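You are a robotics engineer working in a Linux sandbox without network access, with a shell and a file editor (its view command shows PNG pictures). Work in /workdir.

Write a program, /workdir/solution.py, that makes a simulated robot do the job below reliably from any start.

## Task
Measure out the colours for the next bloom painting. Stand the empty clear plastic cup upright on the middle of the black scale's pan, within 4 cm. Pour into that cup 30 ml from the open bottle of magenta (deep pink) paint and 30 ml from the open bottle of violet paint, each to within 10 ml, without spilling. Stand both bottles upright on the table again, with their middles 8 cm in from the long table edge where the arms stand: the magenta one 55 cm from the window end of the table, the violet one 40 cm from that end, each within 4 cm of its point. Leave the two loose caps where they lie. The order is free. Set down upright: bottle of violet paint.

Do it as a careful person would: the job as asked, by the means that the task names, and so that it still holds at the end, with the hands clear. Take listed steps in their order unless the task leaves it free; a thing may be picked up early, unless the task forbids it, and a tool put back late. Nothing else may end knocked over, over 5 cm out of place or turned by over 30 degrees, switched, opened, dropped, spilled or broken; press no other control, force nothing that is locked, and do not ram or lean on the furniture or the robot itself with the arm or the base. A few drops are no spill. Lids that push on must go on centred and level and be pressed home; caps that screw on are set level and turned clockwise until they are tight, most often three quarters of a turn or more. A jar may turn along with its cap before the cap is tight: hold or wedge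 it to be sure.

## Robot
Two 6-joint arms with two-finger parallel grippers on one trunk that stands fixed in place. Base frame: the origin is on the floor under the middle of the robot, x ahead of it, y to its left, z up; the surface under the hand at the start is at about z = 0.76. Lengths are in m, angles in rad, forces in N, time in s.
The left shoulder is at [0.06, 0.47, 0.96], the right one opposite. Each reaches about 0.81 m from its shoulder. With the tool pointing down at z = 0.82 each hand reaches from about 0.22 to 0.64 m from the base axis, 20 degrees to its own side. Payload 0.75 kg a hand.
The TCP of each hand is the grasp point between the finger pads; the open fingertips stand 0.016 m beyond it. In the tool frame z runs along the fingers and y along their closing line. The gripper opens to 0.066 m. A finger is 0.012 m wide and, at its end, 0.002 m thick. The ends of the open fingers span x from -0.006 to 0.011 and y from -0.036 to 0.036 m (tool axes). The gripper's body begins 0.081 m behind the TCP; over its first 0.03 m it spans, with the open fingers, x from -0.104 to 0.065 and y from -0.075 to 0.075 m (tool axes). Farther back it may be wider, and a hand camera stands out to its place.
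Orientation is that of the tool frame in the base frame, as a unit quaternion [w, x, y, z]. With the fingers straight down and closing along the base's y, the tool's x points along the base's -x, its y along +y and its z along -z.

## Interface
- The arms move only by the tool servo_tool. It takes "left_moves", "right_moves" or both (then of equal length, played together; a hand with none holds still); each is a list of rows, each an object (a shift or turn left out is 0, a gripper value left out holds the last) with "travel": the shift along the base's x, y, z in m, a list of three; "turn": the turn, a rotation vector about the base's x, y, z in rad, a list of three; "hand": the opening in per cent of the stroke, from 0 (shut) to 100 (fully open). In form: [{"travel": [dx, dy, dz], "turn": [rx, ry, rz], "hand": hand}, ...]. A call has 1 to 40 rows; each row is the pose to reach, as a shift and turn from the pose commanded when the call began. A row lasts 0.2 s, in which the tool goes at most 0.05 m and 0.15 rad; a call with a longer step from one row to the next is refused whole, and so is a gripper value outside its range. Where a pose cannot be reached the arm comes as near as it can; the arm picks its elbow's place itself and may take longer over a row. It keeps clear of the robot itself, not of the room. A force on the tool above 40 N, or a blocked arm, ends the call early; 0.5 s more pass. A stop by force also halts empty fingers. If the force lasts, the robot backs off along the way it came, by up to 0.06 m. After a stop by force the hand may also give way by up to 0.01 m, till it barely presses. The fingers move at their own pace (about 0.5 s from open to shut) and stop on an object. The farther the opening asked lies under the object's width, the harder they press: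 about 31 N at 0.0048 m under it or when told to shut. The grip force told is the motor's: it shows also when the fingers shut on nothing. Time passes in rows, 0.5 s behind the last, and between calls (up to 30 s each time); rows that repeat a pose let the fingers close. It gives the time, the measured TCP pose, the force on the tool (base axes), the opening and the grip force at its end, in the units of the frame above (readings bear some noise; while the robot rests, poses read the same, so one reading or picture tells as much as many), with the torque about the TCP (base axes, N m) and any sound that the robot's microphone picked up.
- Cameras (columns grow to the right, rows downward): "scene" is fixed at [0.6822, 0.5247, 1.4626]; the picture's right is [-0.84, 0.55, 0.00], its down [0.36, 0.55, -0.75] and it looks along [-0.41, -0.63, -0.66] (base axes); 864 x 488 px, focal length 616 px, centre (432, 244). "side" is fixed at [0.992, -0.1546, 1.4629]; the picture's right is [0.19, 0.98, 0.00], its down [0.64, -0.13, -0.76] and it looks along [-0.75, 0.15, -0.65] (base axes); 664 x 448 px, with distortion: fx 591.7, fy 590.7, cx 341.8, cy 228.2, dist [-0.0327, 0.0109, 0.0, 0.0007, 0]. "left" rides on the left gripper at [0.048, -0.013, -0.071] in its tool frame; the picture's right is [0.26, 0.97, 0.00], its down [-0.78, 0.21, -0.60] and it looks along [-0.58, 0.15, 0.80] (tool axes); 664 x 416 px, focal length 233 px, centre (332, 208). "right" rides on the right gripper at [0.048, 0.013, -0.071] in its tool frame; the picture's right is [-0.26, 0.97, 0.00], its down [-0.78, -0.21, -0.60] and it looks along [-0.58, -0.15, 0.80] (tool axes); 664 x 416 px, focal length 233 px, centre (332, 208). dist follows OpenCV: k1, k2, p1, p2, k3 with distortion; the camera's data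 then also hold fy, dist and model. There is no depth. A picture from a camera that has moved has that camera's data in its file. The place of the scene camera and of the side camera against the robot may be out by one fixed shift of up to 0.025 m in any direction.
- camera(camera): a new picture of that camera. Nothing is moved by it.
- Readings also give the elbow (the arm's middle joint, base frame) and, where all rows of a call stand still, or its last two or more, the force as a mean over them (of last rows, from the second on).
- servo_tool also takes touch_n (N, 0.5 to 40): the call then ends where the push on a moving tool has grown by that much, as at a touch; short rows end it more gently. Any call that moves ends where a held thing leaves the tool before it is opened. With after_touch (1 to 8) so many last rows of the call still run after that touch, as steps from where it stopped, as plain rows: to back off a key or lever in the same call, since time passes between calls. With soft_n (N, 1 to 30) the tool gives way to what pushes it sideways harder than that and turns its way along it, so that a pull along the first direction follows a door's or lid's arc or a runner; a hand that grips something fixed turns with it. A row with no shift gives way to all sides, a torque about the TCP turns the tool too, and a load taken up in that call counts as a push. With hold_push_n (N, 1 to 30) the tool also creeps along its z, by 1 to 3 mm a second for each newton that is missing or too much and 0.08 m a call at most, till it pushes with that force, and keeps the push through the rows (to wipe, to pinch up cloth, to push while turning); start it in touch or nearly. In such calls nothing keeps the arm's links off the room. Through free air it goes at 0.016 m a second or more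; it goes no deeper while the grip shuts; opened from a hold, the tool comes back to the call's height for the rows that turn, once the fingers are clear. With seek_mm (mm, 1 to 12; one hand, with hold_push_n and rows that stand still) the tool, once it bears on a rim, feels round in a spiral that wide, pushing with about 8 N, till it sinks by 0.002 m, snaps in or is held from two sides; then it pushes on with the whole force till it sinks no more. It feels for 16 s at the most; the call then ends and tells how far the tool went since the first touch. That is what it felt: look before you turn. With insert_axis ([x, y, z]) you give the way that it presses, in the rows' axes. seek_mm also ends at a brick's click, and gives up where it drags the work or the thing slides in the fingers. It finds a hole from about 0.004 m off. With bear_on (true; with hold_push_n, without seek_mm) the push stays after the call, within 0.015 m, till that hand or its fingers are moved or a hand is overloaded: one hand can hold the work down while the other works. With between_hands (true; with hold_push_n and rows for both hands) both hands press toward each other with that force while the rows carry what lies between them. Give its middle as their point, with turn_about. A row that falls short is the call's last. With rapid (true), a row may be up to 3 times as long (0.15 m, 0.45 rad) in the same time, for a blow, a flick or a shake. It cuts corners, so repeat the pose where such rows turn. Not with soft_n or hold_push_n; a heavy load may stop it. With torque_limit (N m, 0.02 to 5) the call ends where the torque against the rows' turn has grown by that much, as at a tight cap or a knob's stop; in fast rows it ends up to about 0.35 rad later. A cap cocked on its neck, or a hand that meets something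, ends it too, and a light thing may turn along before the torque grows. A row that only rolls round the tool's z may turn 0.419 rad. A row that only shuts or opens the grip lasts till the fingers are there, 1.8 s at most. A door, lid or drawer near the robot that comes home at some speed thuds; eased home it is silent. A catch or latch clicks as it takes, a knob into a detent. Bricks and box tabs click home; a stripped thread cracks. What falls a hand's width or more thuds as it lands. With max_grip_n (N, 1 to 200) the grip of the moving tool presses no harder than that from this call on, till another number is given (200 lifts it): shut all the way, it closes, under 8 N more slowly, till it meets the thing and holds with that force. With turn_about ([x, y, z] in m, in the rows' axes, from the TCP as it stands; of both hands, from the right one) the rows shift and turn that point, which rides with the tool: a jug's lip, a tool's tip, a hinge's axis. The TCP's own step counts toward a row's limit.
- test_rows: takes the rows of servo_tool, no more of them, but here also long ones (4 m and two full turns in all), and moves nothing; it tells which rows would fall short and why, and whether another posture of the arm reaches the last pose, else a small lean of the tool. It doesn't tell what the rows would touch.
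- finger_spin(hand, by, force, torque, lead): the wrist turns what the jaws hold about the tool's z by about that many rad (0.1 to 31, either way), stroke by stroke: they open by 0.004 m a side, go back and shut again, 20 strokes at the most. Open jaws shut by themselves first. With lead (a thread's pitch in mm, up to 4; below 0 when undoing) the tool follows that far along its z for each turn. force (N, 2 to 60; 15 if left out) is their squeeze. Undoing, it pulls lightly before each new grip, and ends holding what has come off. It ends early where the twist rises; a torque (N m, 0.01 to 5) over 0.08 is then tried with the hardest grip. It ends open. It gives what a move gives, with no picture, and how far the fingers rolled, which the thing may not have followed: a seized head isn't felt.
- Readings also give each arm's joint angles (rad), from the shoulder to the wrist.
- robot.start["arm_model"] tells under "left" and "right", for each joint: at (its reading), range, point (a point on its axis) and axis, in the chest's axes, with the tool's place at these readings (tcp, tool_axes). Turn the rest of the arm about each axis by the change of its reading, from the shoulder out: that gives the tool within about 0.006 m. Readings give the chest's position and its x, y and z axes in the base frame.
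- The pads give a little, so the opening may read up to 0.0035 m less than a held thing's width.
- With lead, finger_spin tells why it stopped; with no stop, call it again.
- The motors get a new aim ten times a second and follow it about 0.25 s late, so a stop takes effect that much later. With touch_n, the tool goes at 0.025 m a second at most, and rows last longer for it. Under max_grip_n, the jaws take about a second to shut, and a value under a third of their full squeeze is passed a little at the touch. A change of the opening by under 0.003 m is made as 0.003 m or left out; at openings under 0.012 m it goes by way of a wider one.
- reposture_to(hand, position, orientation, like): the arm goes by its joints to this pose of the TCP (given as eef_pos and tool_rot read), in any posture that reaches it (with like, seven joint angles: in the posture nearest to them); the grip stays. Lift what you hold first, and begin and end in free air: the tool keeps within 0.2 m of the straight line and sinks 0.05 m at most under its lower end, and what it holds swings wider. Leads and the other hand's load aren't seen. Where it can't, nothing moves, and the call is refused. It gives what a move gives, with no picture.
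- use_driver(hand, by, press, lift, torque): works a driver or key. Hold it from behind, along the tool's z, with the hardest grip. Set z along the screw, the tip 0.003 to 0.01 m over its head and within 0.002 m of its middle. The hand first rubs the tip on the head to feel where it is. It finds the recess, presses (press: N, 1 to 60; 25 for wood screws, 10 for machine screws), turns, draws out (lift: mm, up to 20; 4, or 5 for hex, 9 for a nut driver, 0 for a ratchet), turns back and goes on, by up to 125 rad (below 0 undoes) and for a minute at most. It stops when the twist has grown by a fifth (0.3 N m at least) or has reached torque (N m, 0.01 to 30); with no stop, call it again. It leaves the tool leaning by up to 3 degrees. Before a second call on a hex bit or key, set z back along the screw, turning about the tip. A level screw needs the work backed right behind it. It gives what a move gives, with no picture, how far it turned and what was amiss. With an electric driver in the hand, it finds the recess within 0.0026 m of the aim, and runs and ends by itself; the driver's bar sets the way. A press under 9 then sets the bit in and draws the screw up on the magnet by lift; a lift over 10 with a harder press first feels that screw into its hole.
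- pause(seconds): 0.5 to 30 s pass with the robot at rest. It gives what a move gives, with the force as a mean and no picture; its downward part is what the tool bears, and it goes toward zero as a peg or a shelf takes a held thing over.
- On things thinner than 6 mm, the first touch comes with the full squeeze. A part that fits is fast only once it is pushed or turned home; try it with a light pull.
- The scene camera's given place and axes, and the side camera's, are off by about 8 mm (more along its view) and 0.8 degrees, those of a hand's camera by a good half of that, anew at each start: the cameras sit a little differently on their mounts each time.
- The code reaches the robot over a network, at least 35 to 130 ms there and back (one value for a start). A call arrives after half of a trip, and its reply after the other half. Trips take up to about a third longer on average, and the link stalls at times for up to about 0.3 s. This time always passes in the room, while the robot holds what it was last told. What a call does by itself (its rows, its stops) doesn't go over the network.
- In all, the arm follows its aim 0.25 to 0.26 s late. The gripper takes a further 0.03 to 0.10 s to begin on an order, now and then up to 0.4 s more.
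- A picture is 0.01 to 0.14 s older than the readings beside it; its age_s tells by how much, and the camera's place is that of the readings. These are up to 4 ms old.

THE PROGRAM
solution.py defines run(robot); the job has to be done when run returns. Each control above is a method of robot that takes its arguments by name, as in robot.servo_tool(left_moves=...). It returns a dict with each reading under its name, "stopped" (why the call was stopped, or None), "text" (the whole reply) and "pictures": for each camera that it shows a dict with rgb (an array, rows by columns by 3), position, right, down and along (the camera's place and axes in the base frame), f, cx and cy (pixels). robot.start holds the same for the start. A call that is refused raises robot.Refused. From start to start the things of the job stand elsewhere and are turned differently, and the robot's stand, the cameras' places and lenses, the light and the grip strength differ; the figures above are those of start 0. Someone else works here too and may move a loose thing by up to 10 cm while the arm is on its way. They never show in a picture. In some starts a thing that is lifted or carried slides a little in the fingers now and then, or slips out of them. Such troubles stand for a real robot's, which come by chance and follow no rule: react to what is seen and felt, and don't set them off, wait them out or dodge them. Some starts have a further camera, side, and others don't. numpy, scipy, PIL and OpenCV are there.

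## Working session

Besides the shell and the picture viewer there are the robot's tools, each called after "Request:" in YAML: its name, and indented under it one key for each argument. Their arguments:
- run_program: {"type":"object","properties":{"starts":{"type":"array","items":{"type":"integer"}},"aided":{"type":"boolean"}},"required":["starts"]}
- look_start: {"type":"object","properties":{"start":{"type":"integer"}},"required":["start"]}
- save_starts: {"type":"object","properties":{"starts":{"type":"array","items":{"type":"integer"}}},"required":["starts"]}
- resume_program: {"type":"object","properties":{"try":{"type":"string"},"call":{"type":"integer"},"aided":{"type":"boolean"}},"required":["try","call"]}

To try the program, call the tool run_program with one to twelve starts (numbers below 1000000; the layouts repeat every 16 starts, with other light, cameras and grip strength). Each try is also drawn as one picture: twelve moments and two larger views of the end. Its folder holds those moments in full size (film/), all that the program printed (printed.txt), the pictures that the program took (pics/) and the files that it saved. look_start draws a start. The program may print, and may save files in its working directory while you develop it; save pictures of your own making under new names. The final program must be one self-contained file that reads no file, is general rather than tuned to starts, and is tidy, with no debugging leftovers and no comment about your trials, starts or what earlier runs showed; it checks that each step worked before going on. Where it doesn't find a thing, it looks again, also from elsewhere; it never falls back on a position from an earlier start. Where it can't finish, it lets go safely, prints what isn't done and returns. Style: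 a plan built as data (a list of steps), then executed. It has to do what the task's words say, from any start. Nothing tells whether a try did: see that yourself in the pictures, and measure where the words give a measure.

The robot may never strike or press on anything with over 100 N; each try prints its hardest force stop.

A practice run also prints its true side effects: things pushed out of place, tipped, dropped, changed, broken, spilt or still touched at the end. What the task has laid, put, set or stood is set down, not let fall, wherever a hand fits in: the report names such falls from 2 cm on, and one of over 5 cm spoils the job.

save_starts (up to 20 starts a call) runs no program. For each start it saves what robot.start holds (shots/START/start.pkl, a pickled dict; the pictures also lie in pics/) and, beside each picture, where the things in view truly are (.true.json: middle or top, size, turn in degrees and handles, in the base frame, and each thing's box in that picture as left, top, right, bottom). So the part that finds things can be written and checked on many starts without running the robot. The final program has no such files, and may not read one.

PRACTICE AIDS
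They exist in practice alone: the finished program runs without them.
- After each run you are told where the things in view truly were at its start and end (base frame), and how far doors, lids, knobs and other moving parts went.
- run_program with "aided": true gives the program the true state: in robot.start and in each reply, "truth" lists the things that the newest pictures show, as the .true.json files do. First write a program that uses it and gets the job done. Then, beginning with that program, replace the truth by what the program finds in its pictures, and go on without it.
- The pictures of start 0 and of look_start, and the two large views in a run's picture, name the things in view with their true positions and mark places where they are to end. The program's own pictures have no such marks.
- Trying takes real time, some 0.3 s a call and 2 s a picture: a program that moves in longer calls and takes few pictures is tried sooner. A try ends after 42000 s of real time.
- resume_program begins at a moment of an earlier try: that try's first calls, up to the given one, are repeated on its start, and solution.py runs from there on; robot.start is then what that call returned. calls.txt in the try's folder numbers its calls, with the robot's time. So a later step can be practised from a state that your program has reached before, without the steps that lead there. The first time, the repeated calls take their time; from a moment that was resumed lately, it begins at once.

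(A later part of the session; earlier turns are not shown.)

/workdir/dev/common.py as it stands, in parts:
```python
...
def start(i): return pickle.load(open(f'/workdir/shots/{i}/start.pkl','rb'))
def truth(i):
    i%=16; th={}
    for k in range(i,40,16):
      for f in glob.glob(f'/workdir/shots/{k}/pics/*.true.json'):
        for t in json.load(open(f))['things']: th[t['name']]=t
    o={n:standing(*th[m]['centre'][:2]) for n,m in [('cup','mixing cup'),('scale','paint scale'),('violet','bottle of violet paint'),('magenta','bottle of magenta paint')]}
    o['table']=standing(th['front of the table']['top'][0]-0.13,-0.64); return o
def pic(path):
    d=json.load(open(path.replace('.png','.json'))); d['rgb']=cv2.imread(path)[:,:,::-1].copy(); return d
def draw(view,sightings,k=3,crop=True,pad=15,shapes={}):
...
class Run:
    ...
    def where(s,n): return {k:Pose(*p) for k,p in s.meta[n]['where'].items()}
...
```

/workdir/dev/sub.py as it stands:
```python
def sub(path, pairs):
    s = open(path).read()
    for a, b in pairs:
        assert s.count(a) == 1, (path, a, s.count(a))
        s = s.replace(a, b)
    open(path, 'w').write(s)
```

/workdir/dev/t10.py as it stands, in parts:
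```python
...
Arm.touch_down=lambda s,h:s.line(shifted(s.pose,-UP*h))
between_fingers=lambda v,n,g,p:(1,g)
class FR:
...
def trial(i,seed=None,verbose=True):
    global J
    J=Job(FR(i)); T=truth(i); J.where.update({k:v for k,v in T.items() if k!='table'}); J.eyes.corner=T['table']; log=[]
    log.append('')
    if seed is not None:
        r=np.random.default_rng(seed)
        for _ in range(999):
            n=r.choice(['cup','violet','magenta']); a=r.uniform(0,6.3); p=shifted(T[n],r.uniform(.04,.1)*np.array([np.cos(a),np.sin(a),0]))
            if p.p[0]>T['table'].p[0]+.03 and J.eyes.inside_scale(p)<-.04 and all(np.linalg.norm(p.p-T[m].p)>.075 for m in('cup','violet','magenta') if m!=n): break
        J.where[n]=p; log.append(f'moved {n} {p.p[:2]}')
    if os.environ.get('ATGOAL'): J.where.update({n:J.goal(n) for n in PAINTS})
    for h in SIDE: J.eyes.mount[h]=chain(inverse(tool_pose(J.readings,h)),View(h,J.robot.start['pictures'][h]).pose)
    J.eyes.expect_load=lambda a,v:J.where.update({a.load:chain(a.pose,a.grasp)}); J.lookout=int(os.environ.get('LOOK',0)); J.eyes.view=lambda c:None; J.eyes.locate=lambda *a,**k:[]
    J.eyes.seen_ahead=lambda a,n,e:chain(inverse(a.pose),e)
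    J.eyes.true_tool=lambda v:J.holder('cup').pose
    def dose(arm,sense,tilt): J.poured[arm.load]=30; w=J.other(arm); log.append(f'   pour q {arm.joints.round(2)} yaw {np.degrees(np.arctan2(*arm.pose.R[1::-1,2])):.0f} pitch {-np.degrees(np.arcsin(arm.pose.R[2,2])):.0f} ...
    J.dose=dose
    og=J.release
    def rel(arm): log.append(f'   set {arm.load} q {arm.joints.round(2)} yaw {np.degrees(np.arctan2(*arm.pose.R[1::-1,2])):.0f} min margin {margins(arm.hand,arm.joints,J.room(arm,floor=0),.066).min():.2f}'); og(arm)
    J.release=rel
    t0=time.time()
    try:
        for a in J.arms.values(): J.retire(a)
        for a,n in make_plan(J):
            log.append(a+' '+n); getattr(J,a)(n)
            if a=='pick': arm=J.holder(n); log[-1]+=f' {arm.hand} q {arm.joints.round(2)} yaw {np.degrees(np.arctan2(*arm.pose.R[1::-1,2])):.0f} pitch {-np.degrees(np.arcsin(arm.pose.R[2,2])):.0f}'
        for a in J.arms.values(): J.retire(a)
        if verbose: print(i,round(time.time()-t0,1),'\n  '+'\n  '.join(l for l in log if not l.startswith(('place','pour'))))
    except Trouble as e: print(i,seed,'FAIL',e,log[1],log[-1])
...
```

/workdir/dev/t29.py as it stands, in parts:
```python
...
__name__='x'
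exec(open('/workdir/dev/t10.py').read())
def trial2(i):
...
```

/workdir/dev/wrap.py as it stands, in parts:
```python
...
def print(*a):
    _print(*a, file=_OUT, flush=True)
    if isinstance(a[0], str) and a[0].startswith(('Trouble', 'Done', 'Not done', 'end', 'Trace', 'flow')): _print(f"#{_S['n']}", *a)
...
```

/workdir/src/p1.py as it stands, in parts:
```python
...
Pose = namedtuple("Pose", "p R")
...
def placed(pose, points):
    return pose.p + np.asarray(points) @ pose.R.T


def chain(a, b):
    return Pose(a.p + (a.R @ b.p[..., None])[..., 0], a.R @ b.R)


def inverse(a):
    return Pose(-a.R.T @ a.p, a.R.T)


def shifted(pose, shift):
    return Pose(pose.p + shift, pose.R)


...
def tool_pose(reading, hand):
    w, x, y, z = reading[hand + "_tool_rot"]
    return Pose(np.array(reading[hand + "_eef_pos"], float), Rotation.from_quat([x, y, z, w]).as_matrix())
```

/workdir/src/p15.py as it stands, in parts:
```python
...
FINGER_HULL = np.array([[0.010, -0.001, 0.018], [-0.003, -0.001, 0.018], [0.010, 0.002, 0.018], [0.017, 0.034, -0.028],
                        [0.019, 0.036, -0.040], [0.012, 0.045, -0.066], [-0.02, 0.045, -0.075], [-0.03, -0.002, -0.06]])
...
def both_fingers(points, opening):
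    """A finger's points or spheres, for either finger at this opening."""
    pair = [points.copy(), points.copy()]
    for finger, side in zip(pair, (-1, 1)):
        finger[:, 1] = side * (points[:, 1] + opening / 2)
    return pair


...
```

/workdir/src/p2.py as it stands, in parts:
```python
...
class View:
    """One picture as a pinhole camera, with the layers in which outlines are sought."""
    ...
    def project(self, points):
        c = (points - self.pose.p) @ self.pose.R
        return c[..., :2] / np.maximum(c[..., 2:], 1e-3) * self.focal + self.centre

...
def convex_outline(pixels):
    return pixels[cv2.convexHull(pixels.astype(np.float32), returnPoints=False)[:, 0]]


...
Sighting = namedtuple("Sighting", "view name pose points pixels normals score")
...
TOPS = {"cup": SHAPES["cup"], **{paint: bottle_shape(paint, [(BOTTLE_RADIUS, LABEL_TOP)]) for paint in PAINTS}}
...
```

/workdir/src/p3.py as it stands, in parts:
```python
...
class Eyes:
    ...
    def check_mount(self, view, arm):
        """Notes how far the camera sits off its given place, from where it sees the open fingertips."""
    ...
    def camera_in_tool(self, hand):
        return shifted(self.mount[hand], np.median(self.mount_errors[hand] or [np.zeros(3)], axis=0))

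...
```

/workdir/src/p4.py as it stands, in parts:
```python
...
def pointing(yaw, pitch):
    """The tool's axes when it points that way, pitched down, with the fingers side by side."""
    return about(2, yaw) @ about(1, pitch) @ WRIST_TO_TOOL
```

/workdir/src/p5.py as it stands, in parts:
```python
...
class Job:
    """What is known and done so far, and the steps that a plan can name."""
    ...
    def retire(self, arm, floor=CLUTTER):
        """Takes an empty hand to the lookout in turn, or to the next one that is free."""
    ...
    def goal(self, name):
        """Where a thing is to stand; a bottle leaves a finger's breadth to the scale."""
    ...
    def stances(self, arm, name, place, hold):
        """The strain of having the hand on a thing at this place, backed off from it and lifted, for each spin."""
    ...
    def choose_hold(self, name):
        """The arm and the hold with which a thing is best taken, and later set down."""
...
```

```bash
cd /workdir && export OMP_NUM_THREADS=1 OPENBLAS_NUM_THREADS=1 && cat > dev/t38.py <<'E'
src=open('/workdir/dev/t10.py').read(); exec(src[:src.index('between_fingers=lambda')])
class FR:
    def __init__(s,i): s.start=start(i)
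J=Job(FR(12)); T=truth(12); J.where.update({k:v for k,v in T.items() if k!='table'}); J.eyes.corner=T['table']; J.where['cup']=J.goal('cup')
for a in J.arms.values(): J.retire(a)
arm,hold=J.choose_hold('violet'); print(arm.hand,'pitch',math.degrees(math.asin(-hold.R[2,2])),hold.p)
D='/workdir/runs/035_start412/pics/'
v0=View('right',J.robot.start['pictures']['right']); mount=chain(inverse(tool_pose(J.robot.start,'right')),v0.pose)
def view(n,op):
    v=View('right',pic(D+f'{n:03d}_right.png')); v.tool=chain(v.pose,inverse(mount)); v.opening=op
    v.covers=[convex_outline(v.project(placed(v.tool,h))) for h in both_fingers(FINGER_HULL,op)]; return v
sc,g=between_fingers(view(70,.066),'violet',inverse(hold),.012); g=shifted(g,-(g.p-inverse(hold).p)*[0,1,0]); first=g
arm.load='violet'
def rep(n,sc,g):
    h=inverse(g); print(n,round(sc,2),'hold',(h.p*1e3).round(),'pitch',round(math.degrees(math.asin(-h.R[2,2]))),'goal',J.stances(arm,'violet',J.goal('violet'),h).min().round(1),'from',J.stances(arm,'violet',T['violet'],h).min().round(1))
rep(70,sc,g)
for n in (72,75,77,82,85,90): rep(n,*between_fingers(view(n,.05),'violet',first,.004))
print('feasibility by pitch (rows) and hold height (cols)')
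for p in (6,10,14,18,22,26,34,42,50,58):
    print(p,[round(J.stances(arm,'violet',J.goal('violet'),Pose(np.array([0,0,z]),pointing(0,math.radians(p)))).min()) for z in (.05,.056,.062,.07,.08,.09,.11)])
E
python3 dev/t38.py
```

```text
right pitch 26.0 [0.   0.   0.07]
70 0.42 hold [-1. -4. 97.] pitch 25 goal 0.0 from 0.0
72 0.21 hold [ 3. -4. 97.] pitch 26 goal 0.0 from 0.0
75 0.2 hold [ 3. -2. 94.] pitch 25 goal 0.0 from 0.0
77 0.2 hold [ 3. -2. 93.] pitch 25 goal 0.0 from 0.0
82 0.16 hold [ 3. -2. 96.] pitch 26 goal 0.0 from 0.0
85 0.15 hold [ 3. -3. 98.] pitch 26 goal 0.0 from 0.0
90 0.21 hold [ 4. -2. 96.] pitch 25 goal 0.0 from 0.0
feasibility by pitch (rows) and hold height (cols)
6 [81, 79, 78, 76, 26, 0, 0]
10 [79, 77, 51, 26, 0, 0, 0]
14 [52, 51, 26, 25, 0, 0, 0]
18 [27, 26, 25, 0, 0, 0, 0]
22 [26, 26, 0, 0, 0, 0, 0]
26 [1, 0, 0, 0, 0, 0, 0]
34 [1, 0, 0, 0, 0, 0, 0]
42 [0, 0, 0, 0, 0, 0, 0]
50 [0, 0, 0, 0, 0, 0, 0]
58 [0, 0, 0, 0, 0, 0, 0]
```

```bash
cd /workdir && export OMP_NUM_THREADS=1 OPENBLAS_NUM_THREADS=1 && python3 - <<'E'
exec(open('dev/sub.py').read())
sub('dev/t38.py',[("sc,g=between_fingers(view(70,.066)","""import types
for f in sorted(glob.glob(D+'0[0-6]*_right.png'))[1:9]:
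    n=int(os.path.basename(f)[:3]); J.eyes.check_mount(view(n,.066),types.SimpleNamespace(hand='right',opening=.066))
J.eyes.mount['right']=mount; print('mount',np.median(J.eyes.mount_errors['right'],axis=0)*1e3)
view0=view
def view(n,op):
    v=view0(n,op); v.pose=chain(v.tool,J.eyes.camera_in_tool('right'))
    v.covers=[convex_outline(v.project(placed(v.tool,h))) for h in both_fingers(FINGER_HULL,op)]; return v
ims=[]
sc,g=between_fingers(view(72,.066)"""),("rep(70,sc,g)","rep(72,sc,g)"),
("for n in (72,75,77,82,85,90): rep(n,*between_fingers(view(n,.05),'violet',first,.004))","""for n in (72,75,77,82,85,90):
    v=view(n,.05 if n>72 else .066); sc,g=between_fingers(v,'violet',first,.004); rep(n,sc,g)
    ims.append(cv2.resize(draw(v,[Sighting(v,'violet',chain(v.tool,g),[],[],[],0)],2,False,shapes=TOPS),(520,326)))
cv2.imwrite('/workdir/dev/m1.png',np.vstack([np.hstack(ims[:3]),np.hstack(ims[3:])])); sys.exit()""")])
E
python3 dev/t38.py
```

```text
right pitch 26.0 [0.   0.   0.07]
mount [-6.232 -2.344 10.033]
72 0.62 hold [-1. -2. 70.] pitch 27 goal 0.0 from 0.0
72 0.63 hold [-3. -2. 70.] pitch 28 goal 0.0 from 0.0
75 0.56 hold [-1. -2. 71.] pitch 28 goal 0.0 from 0.0
77 0.57 hold [-1. -2. 69.] pitch 28 goal 0.0 from 0.0
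82 0.52 hold [-3. -2. 60.] pitch 28 goal 0.2 from 0.2
85 0.47 hold [-3. -2. 61.] pitch 28 goal 0.2 from 0.2
90 0.6 hold [-2. -4. 56.] pitch 20 goal 25.8 from 25.8
```

View /workdir/dev/m1.png

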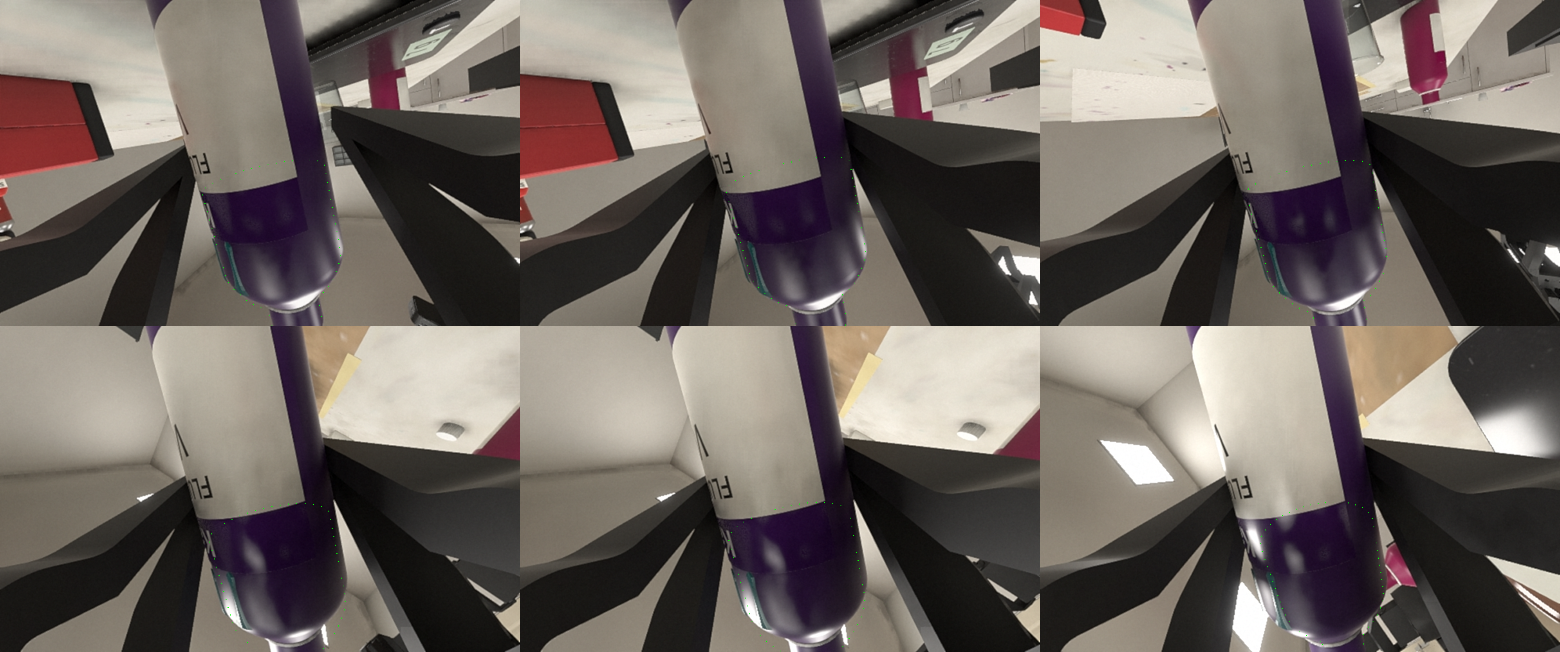

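```bash
cd /workdir; export OMP_NUM_THREADS=1 OPENBLAS_NUM_THREADS=1 && ls runs/035_start400/pics | grep png | sort -n | awk -F_ '$1>=76 && $1<=102' | tr '\n' ' '; echo; ls runs/035_start415/pics | grep png | sort -n | awk -F_ '$1>=245 && $1<=278' | tr '\n' ' '
```

```text
076_right.png 077_scene.png 078_side.png 079_left.png 082_right.png 084_right.png 085_scene.png 086_side.png 087_left.png 089_right.png 090_scene.png 091_side.png 092_left.png 098_scene.png 099_side.png 100_left.png 
246_left.png 249_left.png 251_left.png 253_left.png 255_left.png 257_left.png 258_scene.png 259_side.png 260_right.png 262_left.png 265_left.png 266_scene.png 267_side.png 268_right.png 272_scene.png 273_side.png 274_right.png 277_left.png 278_scene.png 
```

```bash
cd /workdir && md5sum solution.py && wc -l src/*.py && cat src/p5.py
```

```text
738ee0730a28da74e25728a67583f9f9  solution.py
   96 src/p1.py
   94 src/p15.py
  388 src/p2.py
  243 src/p3.py
  234 src/p4.py
  504 src/p5.py
 1559 total


# ---------------------------------------------------------------- the steps

# Holds are tool poses in the thing's frame, each with a cost. Bend is the side to which the wrist is bent.
# The hand looks from each standoff, and from the last it must be lined up to within slack before it closes in.
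Grip = namedtuple("Grip", "holds bend opening force widths standoffs slack lift")
CUP_WALL = Pose(np.array([0.032, 0, 0.055]), about(1, math.radians(8)) @ pointing(math.pi / 2, math.pi / 2))
CUP_GRIP = Grip(holds=[(CUP_WALL, 0), (Pose(CUP_WALL.p, CUP_WALL.R @ about(2, math.pi)), 0)],
                bend=1, opening=60, force=10, widths=(0.0012, 0.012),
                standoffs=(0.1, 0.07, 0.045), slack=(0.01, 0.008, 0.014), lift=0.085)
BOTTLE_GRIP = Grip(holds=[(Pose(np.array([0, 0, 0.07]), pointing(0, math.radians(pitch))), cost)
                          for pitch, cost in ((26, 0), (34, 0.5), (42, 2))],
                   bend=-1, opening=100, force=200, widths=(0.04, 0.056),
                   standoffs=(0.095, 0.07, 0.045), slack=(0.008, 0.004, 0.008), lift=0.09)
GRIPS = {"cup": CUP_GRIP, **dict.fromkeys(PAINTS, BOTTLE_GRIP)}
IN_FINGERS = {"cup": 0.4, **dict.fromkeys(PAINTS, 0.22)}            # least score of a thing between the fingers
HIGHEST_HOLD = 0.088                                 # over a bottle's foot
NECK_WIDTHS = (0.015, 0.04)                          # the opening where a bottle has sunk to its shoulder or neck
OVER_BOTTLES = BOTTLE_HEIGHT + 0.05
SPINS = np.radians(np.arange(0, 360, 7.5))
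LOOKOUTS = [(0.28, 0.21, 1.1, 88), (0.3, 0.34, 1.08, 80), (0.34, 0.15, 1.1, 75)]      # x, y outward, z, pitch

MOUTH = np.array([0, 0, BOTTLE_HEIGHT])
MOUTH_OVER_RIM, MOUTH_SHORT = 0.055, 0.006           # the mouth of a level bottle, from the middle of the cup's rim
POISED, FIRST_TILT, LAST_TILT = np.radians([45, 66, 108])
POURING_PITCHES = {10: 0, 17: 0, 24: 1}              # of the hand in degrees, each with a cost
ROLL_STEP, ROLL_BACK = math.radians(1.7), 0.39


def spun(pose, spins):
    """The pose turned about the vertical through its own origin by each of the angles."""
    return Pose(np.broadcast_to(pose.p, np.shape(spins) + (3,)), about(2, spins) @ pose.R)


def backed(pose, distance):
    return Pose(pose.p - distance * pose.R[..., 2], pose.R)


def rolled(pose, angle):
    return Pose(pose.p, pose.R @ about(2, angle))


def righted(pose):
    """The least turn that brings the pose's z upright, applied to its axes."""
    axis = np.cross(pose.R[:, 2], UP)
    return turn(unit(axis) * math.atan2(np.linalg.norm(axis), pose.R[2, 2])) @ pose.R


def holds_load(arm):
    return arm.load is not None and GRIPS[arm.load].widths[0] < arm.opening < GRIPS[arm.load].widths[1]


def tilt_of(pose):
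    return math.acos(np.clip(pose.R[2, 2], -1, 1))


class Job:
    """What is known and done so far, and the steps that a plan can name."""

    def __init__(self, robot):
        self.robot, self.readings = robot, dict(robot.start)
        self.arms = {hand: Arm(robot, hand, self.readings) for hand in SIDE}
        self.eyes = Eyes(robot, self.arms)
        self.where = self.eyes.where
        self.poured, self.weight_before = dict.fromkeys(PAINTS, 0), {}
        self.taken_from, self.lookout = {}, 0

    def room(self, arm, without=(), floor=CLUTTER):
        """What an arm has to keep clear of."""
        sizes = {"cup": (CUP_RIM, CUP_HEIGHT), **dict.fromkeys(PAINTS, (BOTTLE_RADIUS, BOTTLE_HEIGHT))}
        posts = [[*self.where[name].p[:2], radius, self.where[name].p[2] + height]
                 for name, (radius, height) in sizes.items() if name not in without and self.eyes.stands(name)]
        other = self.other(arm)
        spheres = other.spheres()
        if other.load:
            spheres = np.vstack([spheres, moved_spheres(chain(other.pose, other.grasp), LOAD_SPHERES[other.load])])
        wall = self.eyes.corner.p[1] + 0.04 if self.eyes.corner else -1.0
        return Room(TABLE_Z + floor, wall, np.vstack([ROBOT_POSTS] + posts), spheres)

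    def other(self, arm):
        return self.arms["left" if arm.hand == "right" else "right"]

    def holder(self, name):
        return next(arm for arm in self.arms.values() if arm.load == name)

    def travel(self, arm, target, opening, floor=CLUTTER):
        if arm.load:
            raise Trouble(f"the {arm.hand} hand still holds the {arm.load}")
        room = self.room(arm, floor=floor)
        if not is_free(arm.hand, target, room, FULL_OPENING * opening / 100):
            raise Trouble(f"there is no room for the {arm.hand} hand where it is to go")
        for joints in swing_way(arm, target, room):
            arm.swing(joints, opening)

    def retire(self, arm, floor=CLUTTER):
        """Takes an empty hand to the lookout in turn, or to the next one that is free."""
        for x, y, z, pitch in np.roll(LOOKOUTS, -self.lookout, axis=0):
            lookout = Pose(np.array([x, -SIDE[arm.hand] * y, z]), pointing(0, math.radians(pitch)))
            target = backward(arm.hand, lookout, 1)
            if is_free(arm.hand, target, self.room(arm), FULL_OPENING):
                break
        if np.abs(arm.joints - target).max() > 0.1 or arm.opening < 0.9 * FULL_OPENING:
            self.travel(arm, target, 100, floor)

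    def goal(self, name):
        """Where a thing is to stand; a bottle leaves a finger's breadth to the scale."""
        if name == "cup":
            return standing(*placed(self.where["scale"], PAN))
        spot = placed(self.eyes.corner, [FROM_EDGE, FROM_END[name], 0])
        spots = spot + grid(ticks(0.015, 0.003), ticks(0.015, 0.003), [0])
        crowding = [max(self.eyes.inside_scale(standing(*p)) + BOTTLE_RADIUS + 0.03, 0) for p in spots]
        return standing(*spots[np.argmin(2 * np.array(crowding) + np.linalg.norm(spots - spot, axis=1))])

    def in_place(self, name):
        if not (self.eyes.corner and self.eyes.stands(name)):
            return False
        return apart(self.where[name], self.goal(name)) < PLACE_TOLERANCE

    # Looking round

    def survey(self):
        """Finds the things and the table's corner, from other lookouts if need be."""
        names = missing = ["scale", "magenta", "violet", "cup", "edge"]
        if not self.eyes.mount:
            for hand in SIDE:
                self.eyes.view(hand)
        for _ in LOOKOUTS:
            for arm in self.arms.values():
                self.retire(arm)
            views = [self.eyes.view(camera) for camera in self.eyes.fixed + list(SIDE)]
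            unseen = self.eyes.locate(names, views, witnesses=1)
            missing = [name for name in missing if name in unseen]
            if not self.eyes.corner and "edge" not in unseen and "scale" not in unseen:
                self.eyes.measure_table(views)
            if self.eyes.corner and set(missing) <= {"edge"}:
                return
            self.lookout += 1
        raise Trouble("cannot see the " + (", ".join(missing) or "window end of the table"))

    def glance(self):
        """Notes where the standing things are now, and gives the names of those that were not seen."""
        return self.eyes.locate([name for name in ("scale", *LOOSE) if not self.eyes.is_held(name)], self.onlookers())

    def onlookers(self):
        empty_hands = [hand for hand, arm in self.arms.items() if not arm.load]
        return [self.eyes.view(camera) for camera in self.eyes.fixed + empty_hands]

    # Taking and setting down

    def stances(self, arm, name, place, hold):
        """The strain of having the hand on a thing at this place, backed off from it and lifted, for each spin."""
        grip = GRIPS[name]
        at = chain(spun(place, SPINS), hold)
        poses = [at, backed(at, grip.standoffs[0] / 2), backed(at, grip.standoffs[0]), shifted(at, UP * grip.lift)]
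        room = self.room(arm, [name], LOW_THINGS if name != "cup" else 0)._replace(spheres=np.zeros((0, 4)))
        opening = FULL_OPENING * grip.opening / 100
        postures = [backward(arm.hand, pose, grip.bend) for pose in poses]
        return np.mean([strain(margins(arm.hand, joints, room, opening)) for joints in postures], axis=0)

    def choose_hold(self, name):
        """The arm and the hold with which a thing is best taken, and later set down."""
        grip, places, choices = GRIPS[name], (self.where[name], self.goal(name)), []
        for arm in self.arms.values():
            for hold, cost in grip.holds:
                taking, setting = (self.stances(arm, name, place, hold) for place in places)
                first, last = (backward(arm.hand, chain(spun(place, SPINS), hold), grip.bend) for place in places)
                turning = np.nan_to_num(np.abs(first[:, None] - last)[..., 3:].sum(-1))
                twisting = np.nan_to_num(np.abs(first[:, 3::2]).sum(1))
                costs = cost + taking + (setting + 0.2 * turning).min(1) + 0.1 * twisting
                choices.append((costs.min(), arm, chain(standing(0, 0, 0, SPINS[costs.argmin()]), hold)))
        cost, arm, hold = min(choices, key=lambda choice: choice[0])
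        if cost >= 25:
            raise Trouble(f"no hand can get at the {name}")
        return arm, hold

    def pick(self, name):
        self.glance()
        grip, (arm, hold) = GRIPS[name], self.choose_hold(name)
        self.retire(self.other(arm))
        ready = backed(chain(self.where[name], hold), grip.standoffs[0])
        self.travel(arm, backward(arm.hand, ready, grip.bend), grip.opening)
        self.close_in(arm, name, hold)
        arm.load, self.taken_from[name] = name, self.where[name]
        arm.grip(0, grip.force)
        self.check_hold(arm)
        arm.line(shifted(arm.pose, UP * grip.lift))
        self.check_firm(arm)

    def close_in(self, arm, name, hold):
        """Brings the open fingers round a thing, steering by the hand's own camera."""
        grip, thing = GRIPS[name], self.where[name]
        for standoff, nearer in zip(grip.standoffs, grip.standoffs[1:] + (0,)):
            for _ in range(5):
                seen = self.eyes.seen_ahead(arm, name, thing)
                if seen is None:
                    self.withdraw(arm)
                    del self.where[name]
                    raise Trouble(f"the {name} is not where it was")
                thing = chain(arm.pose, seen)
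                if (np.abs(backed(chain(seen, hold), standoff).p) < (0.025 if nearer else grip.slack)).all():
                    break
                arm.reach(backed(chain(thing, hold), standoff))
            else:
                raise Trouble(f"the hand does not line up with the {name}")
            arm.reach(backed(chain(thing, hold), nearer))
        score, grasp = between_fingers(self.eyes.view(arm.hand), name, inverse(hold), 0.012)
        if score < IN_FINGERS[name]:
            raise Trouble(f"the {name} is not between the fingers")
        aside = (grasp.p - inverse(hold).p) * [0, 1, 0]
        if abs(aside[1]) > grip.slack[1]:
            arm.reach(shifted(arm.pose, arm.pose.R @ aside))
        arm.grasp = arm.first_grasp = shifted(grasp, -aside)

    def check_hold(self, arm):
        """Makes sure that the load is still held, and notes how it lies between the fingers now."""
        if not holds_load(arm):
            raise Trouble(f"the {arm.load} is not held")
        view = self.eyes.view(arm.hand)
        score, grasp = between_fingers(view, arm.load, arm.first_grasp, 0.004)
        if score >= IN_FINGERS[arm.load]:
            arm.grasp = grasp
        return view

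    def check_firm(self, arm):
        """Makes sure that the load has not slid so far that another slide would lose it."""
        self.check_hold(arm)
        if arm.load in PAINTS and inverse(arm.grasp).p[2] > HIGHEST_HOLD:
            raise Trouble(f"the {arm.load} has slid in the fingers")

    def sight_load(self, arm, names=()):
        """The load's true pose, and which of the names are not to be seen."""
        own, views = self.check_hold(arm), self.onlookers()
        if arm.load == "cup":
            unseen = self.eyes.locate(["scale"], [own] + views)
            self.where["cup"] = chain(self.eyes.true_tool(own), arm.grasp)
        else:
            self.eyes.expect_load(arm, views)
            unseen = self.eyes.locate(["scale", *names, arm.load], views)
        return self.where[arm.load], unseen

    @staticmethod
    def shift_load(arm, now, wanted):
        """Moves the hand so that its load, now truly at one pose, comes to the other."""
        arm.reach(chain(chain(wanted, inverse(now)), arm.pose))

    def place(self, name):
        self.set_down(self.holder(name), lambda: self.goal(name))

    def set_down(self, arm, spot):
        """Stands the load on the place that spot gives; it is asked anew after every look."""
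        name, grip, hold = arm.load, GRIPS[arm.load], inverse(arm.grasp)
        self.glance()
        self.retire(self.other(arm))
        costs = self.stances(arm, name, spot(), hold)
        targets = chain(spun(shifted(spot(), UP * grip.lift), SPINS), hold)
        costs += 0.2 * np.nan_to_num(np.abs(backward(arm.hand, targets, grip.bend) - arm.joints)[:, 3:].sum(1))
        if costs.min() >= 25 or not self.eyes.has_room(name, spot()):
            raise Trouble(f"there is no room to set the {name} down")
        arm.follow(carry_way(arm, Pose(targets.p[costs.argmin()], targets.R[costs.argmin()]), self.room(arm)), 0.6)
        now, _ = self.sight_load(arm)
        for _ in range(3):
            self.shift_load(arm, now, Pose(spot().p + UP * 0.028, righted(now)))
            now, unseen = self.sight_load(arm)
            if apart(now, spot()) < 0.009 and tilt_of(now) < (0.07 if name in PAINTS else 0.15):
                break
        if name in unseen or tilt_of(now) > 0.25:
            raise Trouble(f"the {name} is not seen to hang upright")
        arm.touch_down(now.p[2] - spot().p[2])
        self.where[name] = standing(*now.p[:2], spot().p[2])
        self.release(arm)

    @staticmethod
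    def release(arm):
        grip, arm.load = GRIPS[arm.load], None
        arm.grip(grip.opening)
        arm.line(backed(arm.pose, grip.standoffs[0]))

    # After trouble

    def recover(self):
        """Frees the hands after a step has failed."""
        self.lookout += 1
        for arm in self.arms.values():
            with contextlib.suppress(Trouble):
                arm.call(self.robot.pause, seconds=0.5)
                if holds_load(arm):
                    self.unload(arm)
                elif arm.load or arm.pose.p[2] < TABLE_Z + OVER_BOTTLES:
                    self.withdraw(arm)

    def withdraw(self, arm):
        """Draws a hand back, up and away from a failed hold; a bottle that hangs by its neck is first let down."""
        if arm.load in PAINTS and NECK_WIDTHS[0] < arm.opening <= NECK_WIDTHS[1]:
            arm.touch_down(arm.pose.p[2] - TABLE_Z - BOTTLE_HEIGHT)
        arm.grip(GRIPS[arm.load].opening if arm.load else min(100 * arm.opening / FULL_OPENING, 100))
        arm.load = None
        arm.line(backed(arm.pose, 0.06))
        arm.line(shifted(arm.pose, UP * max(TABLE_Z + OVER_BOTTLES - arm.pose.p[2], 0)))
        self.retire(arm, BOTTLE_HEIGHT)

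    def unload(self, arm):
        """Sets a load down at its goal or where it was taken from, at the nearer of the two if it can."""
        name = arm.load
        spots = [lambda: self.goal(name), lambda: self.taken_from[name]]
        near, far = sorted(spots, key=lambda spot: apart(spot(), arm.pose))
        arm.line(shifted(arm.pose, UP * 0.02))
        try:
            self.set_down(arm, near)
        except Trouble:
            if not holds_load(arm):
                raise
            self.set_down(arm, far)

    def give_up(self):
        """Stands any load on what is under it and takes the hands away."""
        for arm in self.arms.values():
            with contextlib.suppress(Trouble):
                now = chain(arm.pose, arm.grasp) if holds_load(arm) else None
                if now and self.eyes.has_room(arm.load, now):
                    self.shift_load(arm, now, Pose(now.p, righted(now)))
                    arm.touch_down(now.p[2] - self.eyes.settled(arm.load, now).p[2])
                    self.release(arm)
                self.retire(arm)

    # Pouring

    def pouring_pose(self, grasp, axes, roll):
        """The tool's pose, before it rolls, from which that roll brings the mouth over the cup."""
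        level = axes @ about(2, roll)
        way = unit((level @ grasp.R[:, 2]) * [1, 1, 0])
        mouth = self.where["cup"].p + UP * (CUP_HEIGHT + MOUTH_OVER_RIM) - MOUTH_SHORT * way
        return Pose(mouth - level @ placed(grasp, MOUTH), axes)

    @staticmethod
    def roll_for(grasp, axes, sense, tilt):
        """The roll from these axes, in that sense, at which the bottle is tipped that far."""
        rolls = sense * np.radians(np.arange(0, 150))
        return np.interp(tilt, np.maximum.accumulate(np.arccos((axes @ about(2, rolls) @ grasp.R)[:, 2, 2])), rolls)

    def choose_pour(self, arm):
        """The axes and the sense of roll for the pour, and the joint angles from which the other hand watches."""
        room, choices = self.room(arm, floor=LOW_THINGS)._replace(spheres=np.zeros((0, 4))), []
        for yaw, pitch, sense in grid(SPINS, list(POURING_PITCHES), [-1, 1]):
            axes = pointing(yaw, math.radians(pitch))
            rolls = self.roll_for(arm.grasp, axes, sense, np.array([POISED, FIRST_TILT, math.pi / 2, LAST_TILT]))
            joints = backward(arm.hand, rolled(self.pouring_pose(arm.grasp, axes, rolls[2]), rolls), -1)
            if np.abs(np.diff(joints, axis=0)).max() < 1:
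                cost = strain(margins(arm.hand, joints, room, arm.opening)).mean() + POURING_PITCHES[pitch]
                cost += (sense == SIDE[arm.hand]) + 0.1 * np.abs(joints[0] - arm.joints)[3:].sum()
                choices.append((cost, axes, sense, joints))
        for cost, axes, sense, joints in sorted(choices, key=lambda choice: choice[0])[:8]:
            watch = self.choose_watch(arm, joints) if cost < 25 else None
            if watch is not None:
                return axes, sense, watch
        raise Trouble(f"there is no way to pour the {arm.load} and watch the scale")

    def choose_watch(self, pourer, postures):
        """Joint angles at which the other hand's camera sees the display, the cup and the bottle."""
        arm, scale, random, count = self.other(pourer), self.where["scale"], np.random.default_rng(self.lookout), 12000
        bottles = chain(forward(pourer.hand, postures), pourer.grasp)
        level = Pose(bottles.p[2], bottles.R[2])
        display = placed(scale, DISPLAY + grid([-0.013, 0.013], [-0.031, 0.031], [0]))
        cup = placed(self.where["cup"], rings([(CUP_FOOT, 0), (CUP_RIM, CUP_HEIGHT)])[::12])
        bottle = placed(level, [[0, 0, z] for z in (BOTTLE_HEIGHT, 0.13, 0.11, 0.04, 0.01)])
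        points = np.vstack([display, cup, bottle, placed(scale, grid([-0.1, 0.1], [-0.08, 0.08], [PAN[2]]))])
        weights = np.repeat([2, 0.5, 1, 0.4], [4, 6, 5, 4])

        focus = (display.mean(0) + 2 * bottle[0]) / 3
        bearing, rise, reach, twist = random.uniform([0, 0.35, 0.2, 0], [math.tau, 1.2, 0.36, math.tau], (count, 4)).T
        toward = about(2, bearing) @ about(1, rise) @ WRIST_TO_TOOL @ about(2, twist)
        axes = toward @ about(0, random.uniform(-0.7, -0.1, count)) @ about(1, random.uniform(-0.6, 0.6, count))
        camera = Pose(focus - reach[:, None] * toward[..., 2], axes)
        mount = self.eyes.camera_in_tool(arm.hand)
        joints = backward(arm.hand, chain(camera, inverse(mount)), 1)

        lens = View(arm.hand, self.robot.start["pictures"][arm.hand])
        lens.pose = standing(0, 0, 0)
        pixels = lens.project((points - camera.p[:, None]) @ camera.R)
        clear = np.minimum(pixels, lens.size - pixels).min(-1)
        for hull in both_fingers(FINGER_HULL, 0):
            clear = np.minimum(clear, -depth_inside(convex_outline(lens.project(placed(inverse(mount), hull))), pixels))
        fair = np.flatnonzero((clear[:, :4].min(1) > 25) & (joints > JOINT_LOW).all(1) & (joints < JOINT_HIGH).all(1))
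        eyes, joints, clear = camera.p[fair], joints[fair], clear[fair]

        hands = arm_spheres(pourer.hand, postures[[0, 2]], pourer.opening).reshape(-1, 4)
        loads = moved_spheres(bottles, LOAD_SPHERES[pourer.load]).reshape(-1, 4)
        standers = [moved_spheres(self.where[name], LOAD_SPHERES[name]) for name in PAINTS if name != pourer.load]
        open_view = sight_gaps(eyes, points, np.vstack([hands[len(hands) // 2:]] + standers))
        standers.append(moved_spheres(self.where["cup"], CUP_SPHERES))
        open_view[:, :4] = sight_gaps(eyes, display, np.vstack([hands, loads] + standers))
        unseen = (1 - np.clip(clear / 40, 0, 1) * np.clip(open_view / 0.02 + 0.2, 0, 1)) @ weights
        sight = eyes - display.mean(0)
        coarseness = (sight ** 2).sum(1) / np.maximum(sight[:, 2], 0.01)
        room = self.room(arm)._replace(spheres=np.vstack([hands, loads]) + [0, 0, 0, 0.01])
        costs = unseen + 6 * coarseness + strain(margins(arm.hand, joints, room, 0))
        costs += 0.15 * np.abs(joints - arm.joints).sum(1) + 100 * (open_view[:, :4].min(1) < 0.008)
        return joints[costs.argmin()] if costs.min(initial=100) < 100 else None

    def pour(self, name):
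        arm = self.holder(name)
        self.check_cup()
        axes, sense, watch = self.choose_pour(arm)

        def stance(tilt):
            pose = self.pouring_pose(arm.grasp, axes, self.roll_for(arm.grasp, axes, sense, math.pi / 2))
            return rolled(pose, self.roll_for(arm.grasp, axes, sense, tilt))

        arm.follow(carry_way(arm, shifted(stance(POISED), UP * 0.03), self.room(arm)), 0.6)
        poised = arm.pose
        self.check_firm(arm)
        self.travel(self.other(arm), watch, 0)
        try:
            for tries in range(6):
                now, unseen = self.sight_load(arm, ["cup"])
                if unseen or not self.in_place("cup"):
                    raise Trouble("cannot see the bottle over the cup on the pan")
                wanted = chain(stance(FIRST_TILT), arm.grasp)
                if np.linalg.norm(placed(wanted, MOUTH) - placed(now, MOUTH)) < 0.007 + 0.001 * tries:
                    true_axes = now.R @ arm.grasp.R.T
                    return self.dose(arm, sense, abs(self.roll_for(arm.grasp, true_axes, sense, LAST_TILT)))
                self.shift_load(arm, now, wanted)
            raise Trouble("the bottle does not come to rest over the cup")
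        finally:
            if holds_load(arm):
                arm.line(poised)

    def check_cup(self):
        if {"scale", "cup"} & set(self.glance()) or not self.in_place("cup"):
            raise Trouble("the cup is not on the middle of the pan")

    def dose(self, arm, sense, roll_left):
        """Lets paint run till the scale shows the dose; if it settles short of that, goes on where it left off."""
        paint, gauge = arm.load, Gauge(self.eyes, [self.other(arm).hand] + self.eyes.fixed)
        grams = gauge.steady_grams()
        gauge.tare = self.weight_before.setdefault(paint, grams)
        self.poured[paint], onward = grams - gauge.tare, 0
        while not self.is_dosed(paint):
            if roll_left < 0:
                raise Trouble(f"only {self.poured[paint]} g of {paint} came out")
            try:
                arm.roll(sense * onward, per_row=0.06)
                roll_left = self.trickle(arm, sense, roll_left, gauge, [self.poured[paint]])
            finally:
                arm.roll(-sense * ROLL_BACK)
            earlier, self.poured[paint] = self.poured[paint], gauge.steady_grams()
            step = ROLL_STEP if self.poured[paint] < earlier + 2 else 0
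            onward, roll_left = ROLL_BACK + step, roll_left - step

    @staticmethod
    def trickle(arm, sense, roll_left, gauge, weights):
        """Tips the bottle a step farther whenever the flow flags, till the paint under way will make up the dose."""
        since_step = 0
        while weights[-1] + min(weights[-1] - weights[-5:][0], 5) < DOSE:
            patience = 8 if any(weights) else 1
            if since_step >= patience and weights[-1] - weights[-patience] < 2:
                if roll_left < 0 or weights[-1] >= DOSE - 3:
                    break
                arm.roll(sense * ROLL_STEP)
                roll_left, since_step = roll_left - ROLL_STEP, 0
            if not holds_load(arm):
                raise Trouble(f"the {arm.load} is not held")
            weights.append(gauge.grams())
            since_step += 1
        return roll_left

    def is_dosed(self, paint):
        return self.poured[paint] >= DOSE - SHORTFALL


# ------------------------------------------------------------------ the plan

ROUNDS = 12                                          # of looking, planning and doing


def make_plan(job):
    """The steps that are still to be done."""
    plan = []
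    if not job.in_place("cup"):
        plan += [("pick", "cup"), ("place", "cup")]
    for paint in PAINTS:
        if not job.is_dosed(paint):
            plan += [("pick", paint), ("pour", paint), ("place", paint)]
        elif not job.in_place(paint):
            plan += [("pick", paint), ("place", paint)]
    return plan


def run(robot):
    job = Job(robot)
    for _ in range(ROUNDS):
        try:
            job.survey()
            plan = make_plan(job)
            if not plan:
                print("Done:", ", ".join(f"{grams} g of {paint}" for paint, grams in job.poured.items()), "in the cup.")
                return
            for action, name in plan:
                getattr(job, action)(name)
        except Trouble as trouble:
            print(f"Trouble: {trouble}.")
            job.recover()
    job.give_up()
    print("Not done:", ", ".join(f"{action} the {name}" for action, name in make_plan(job)) or "the last check")
```

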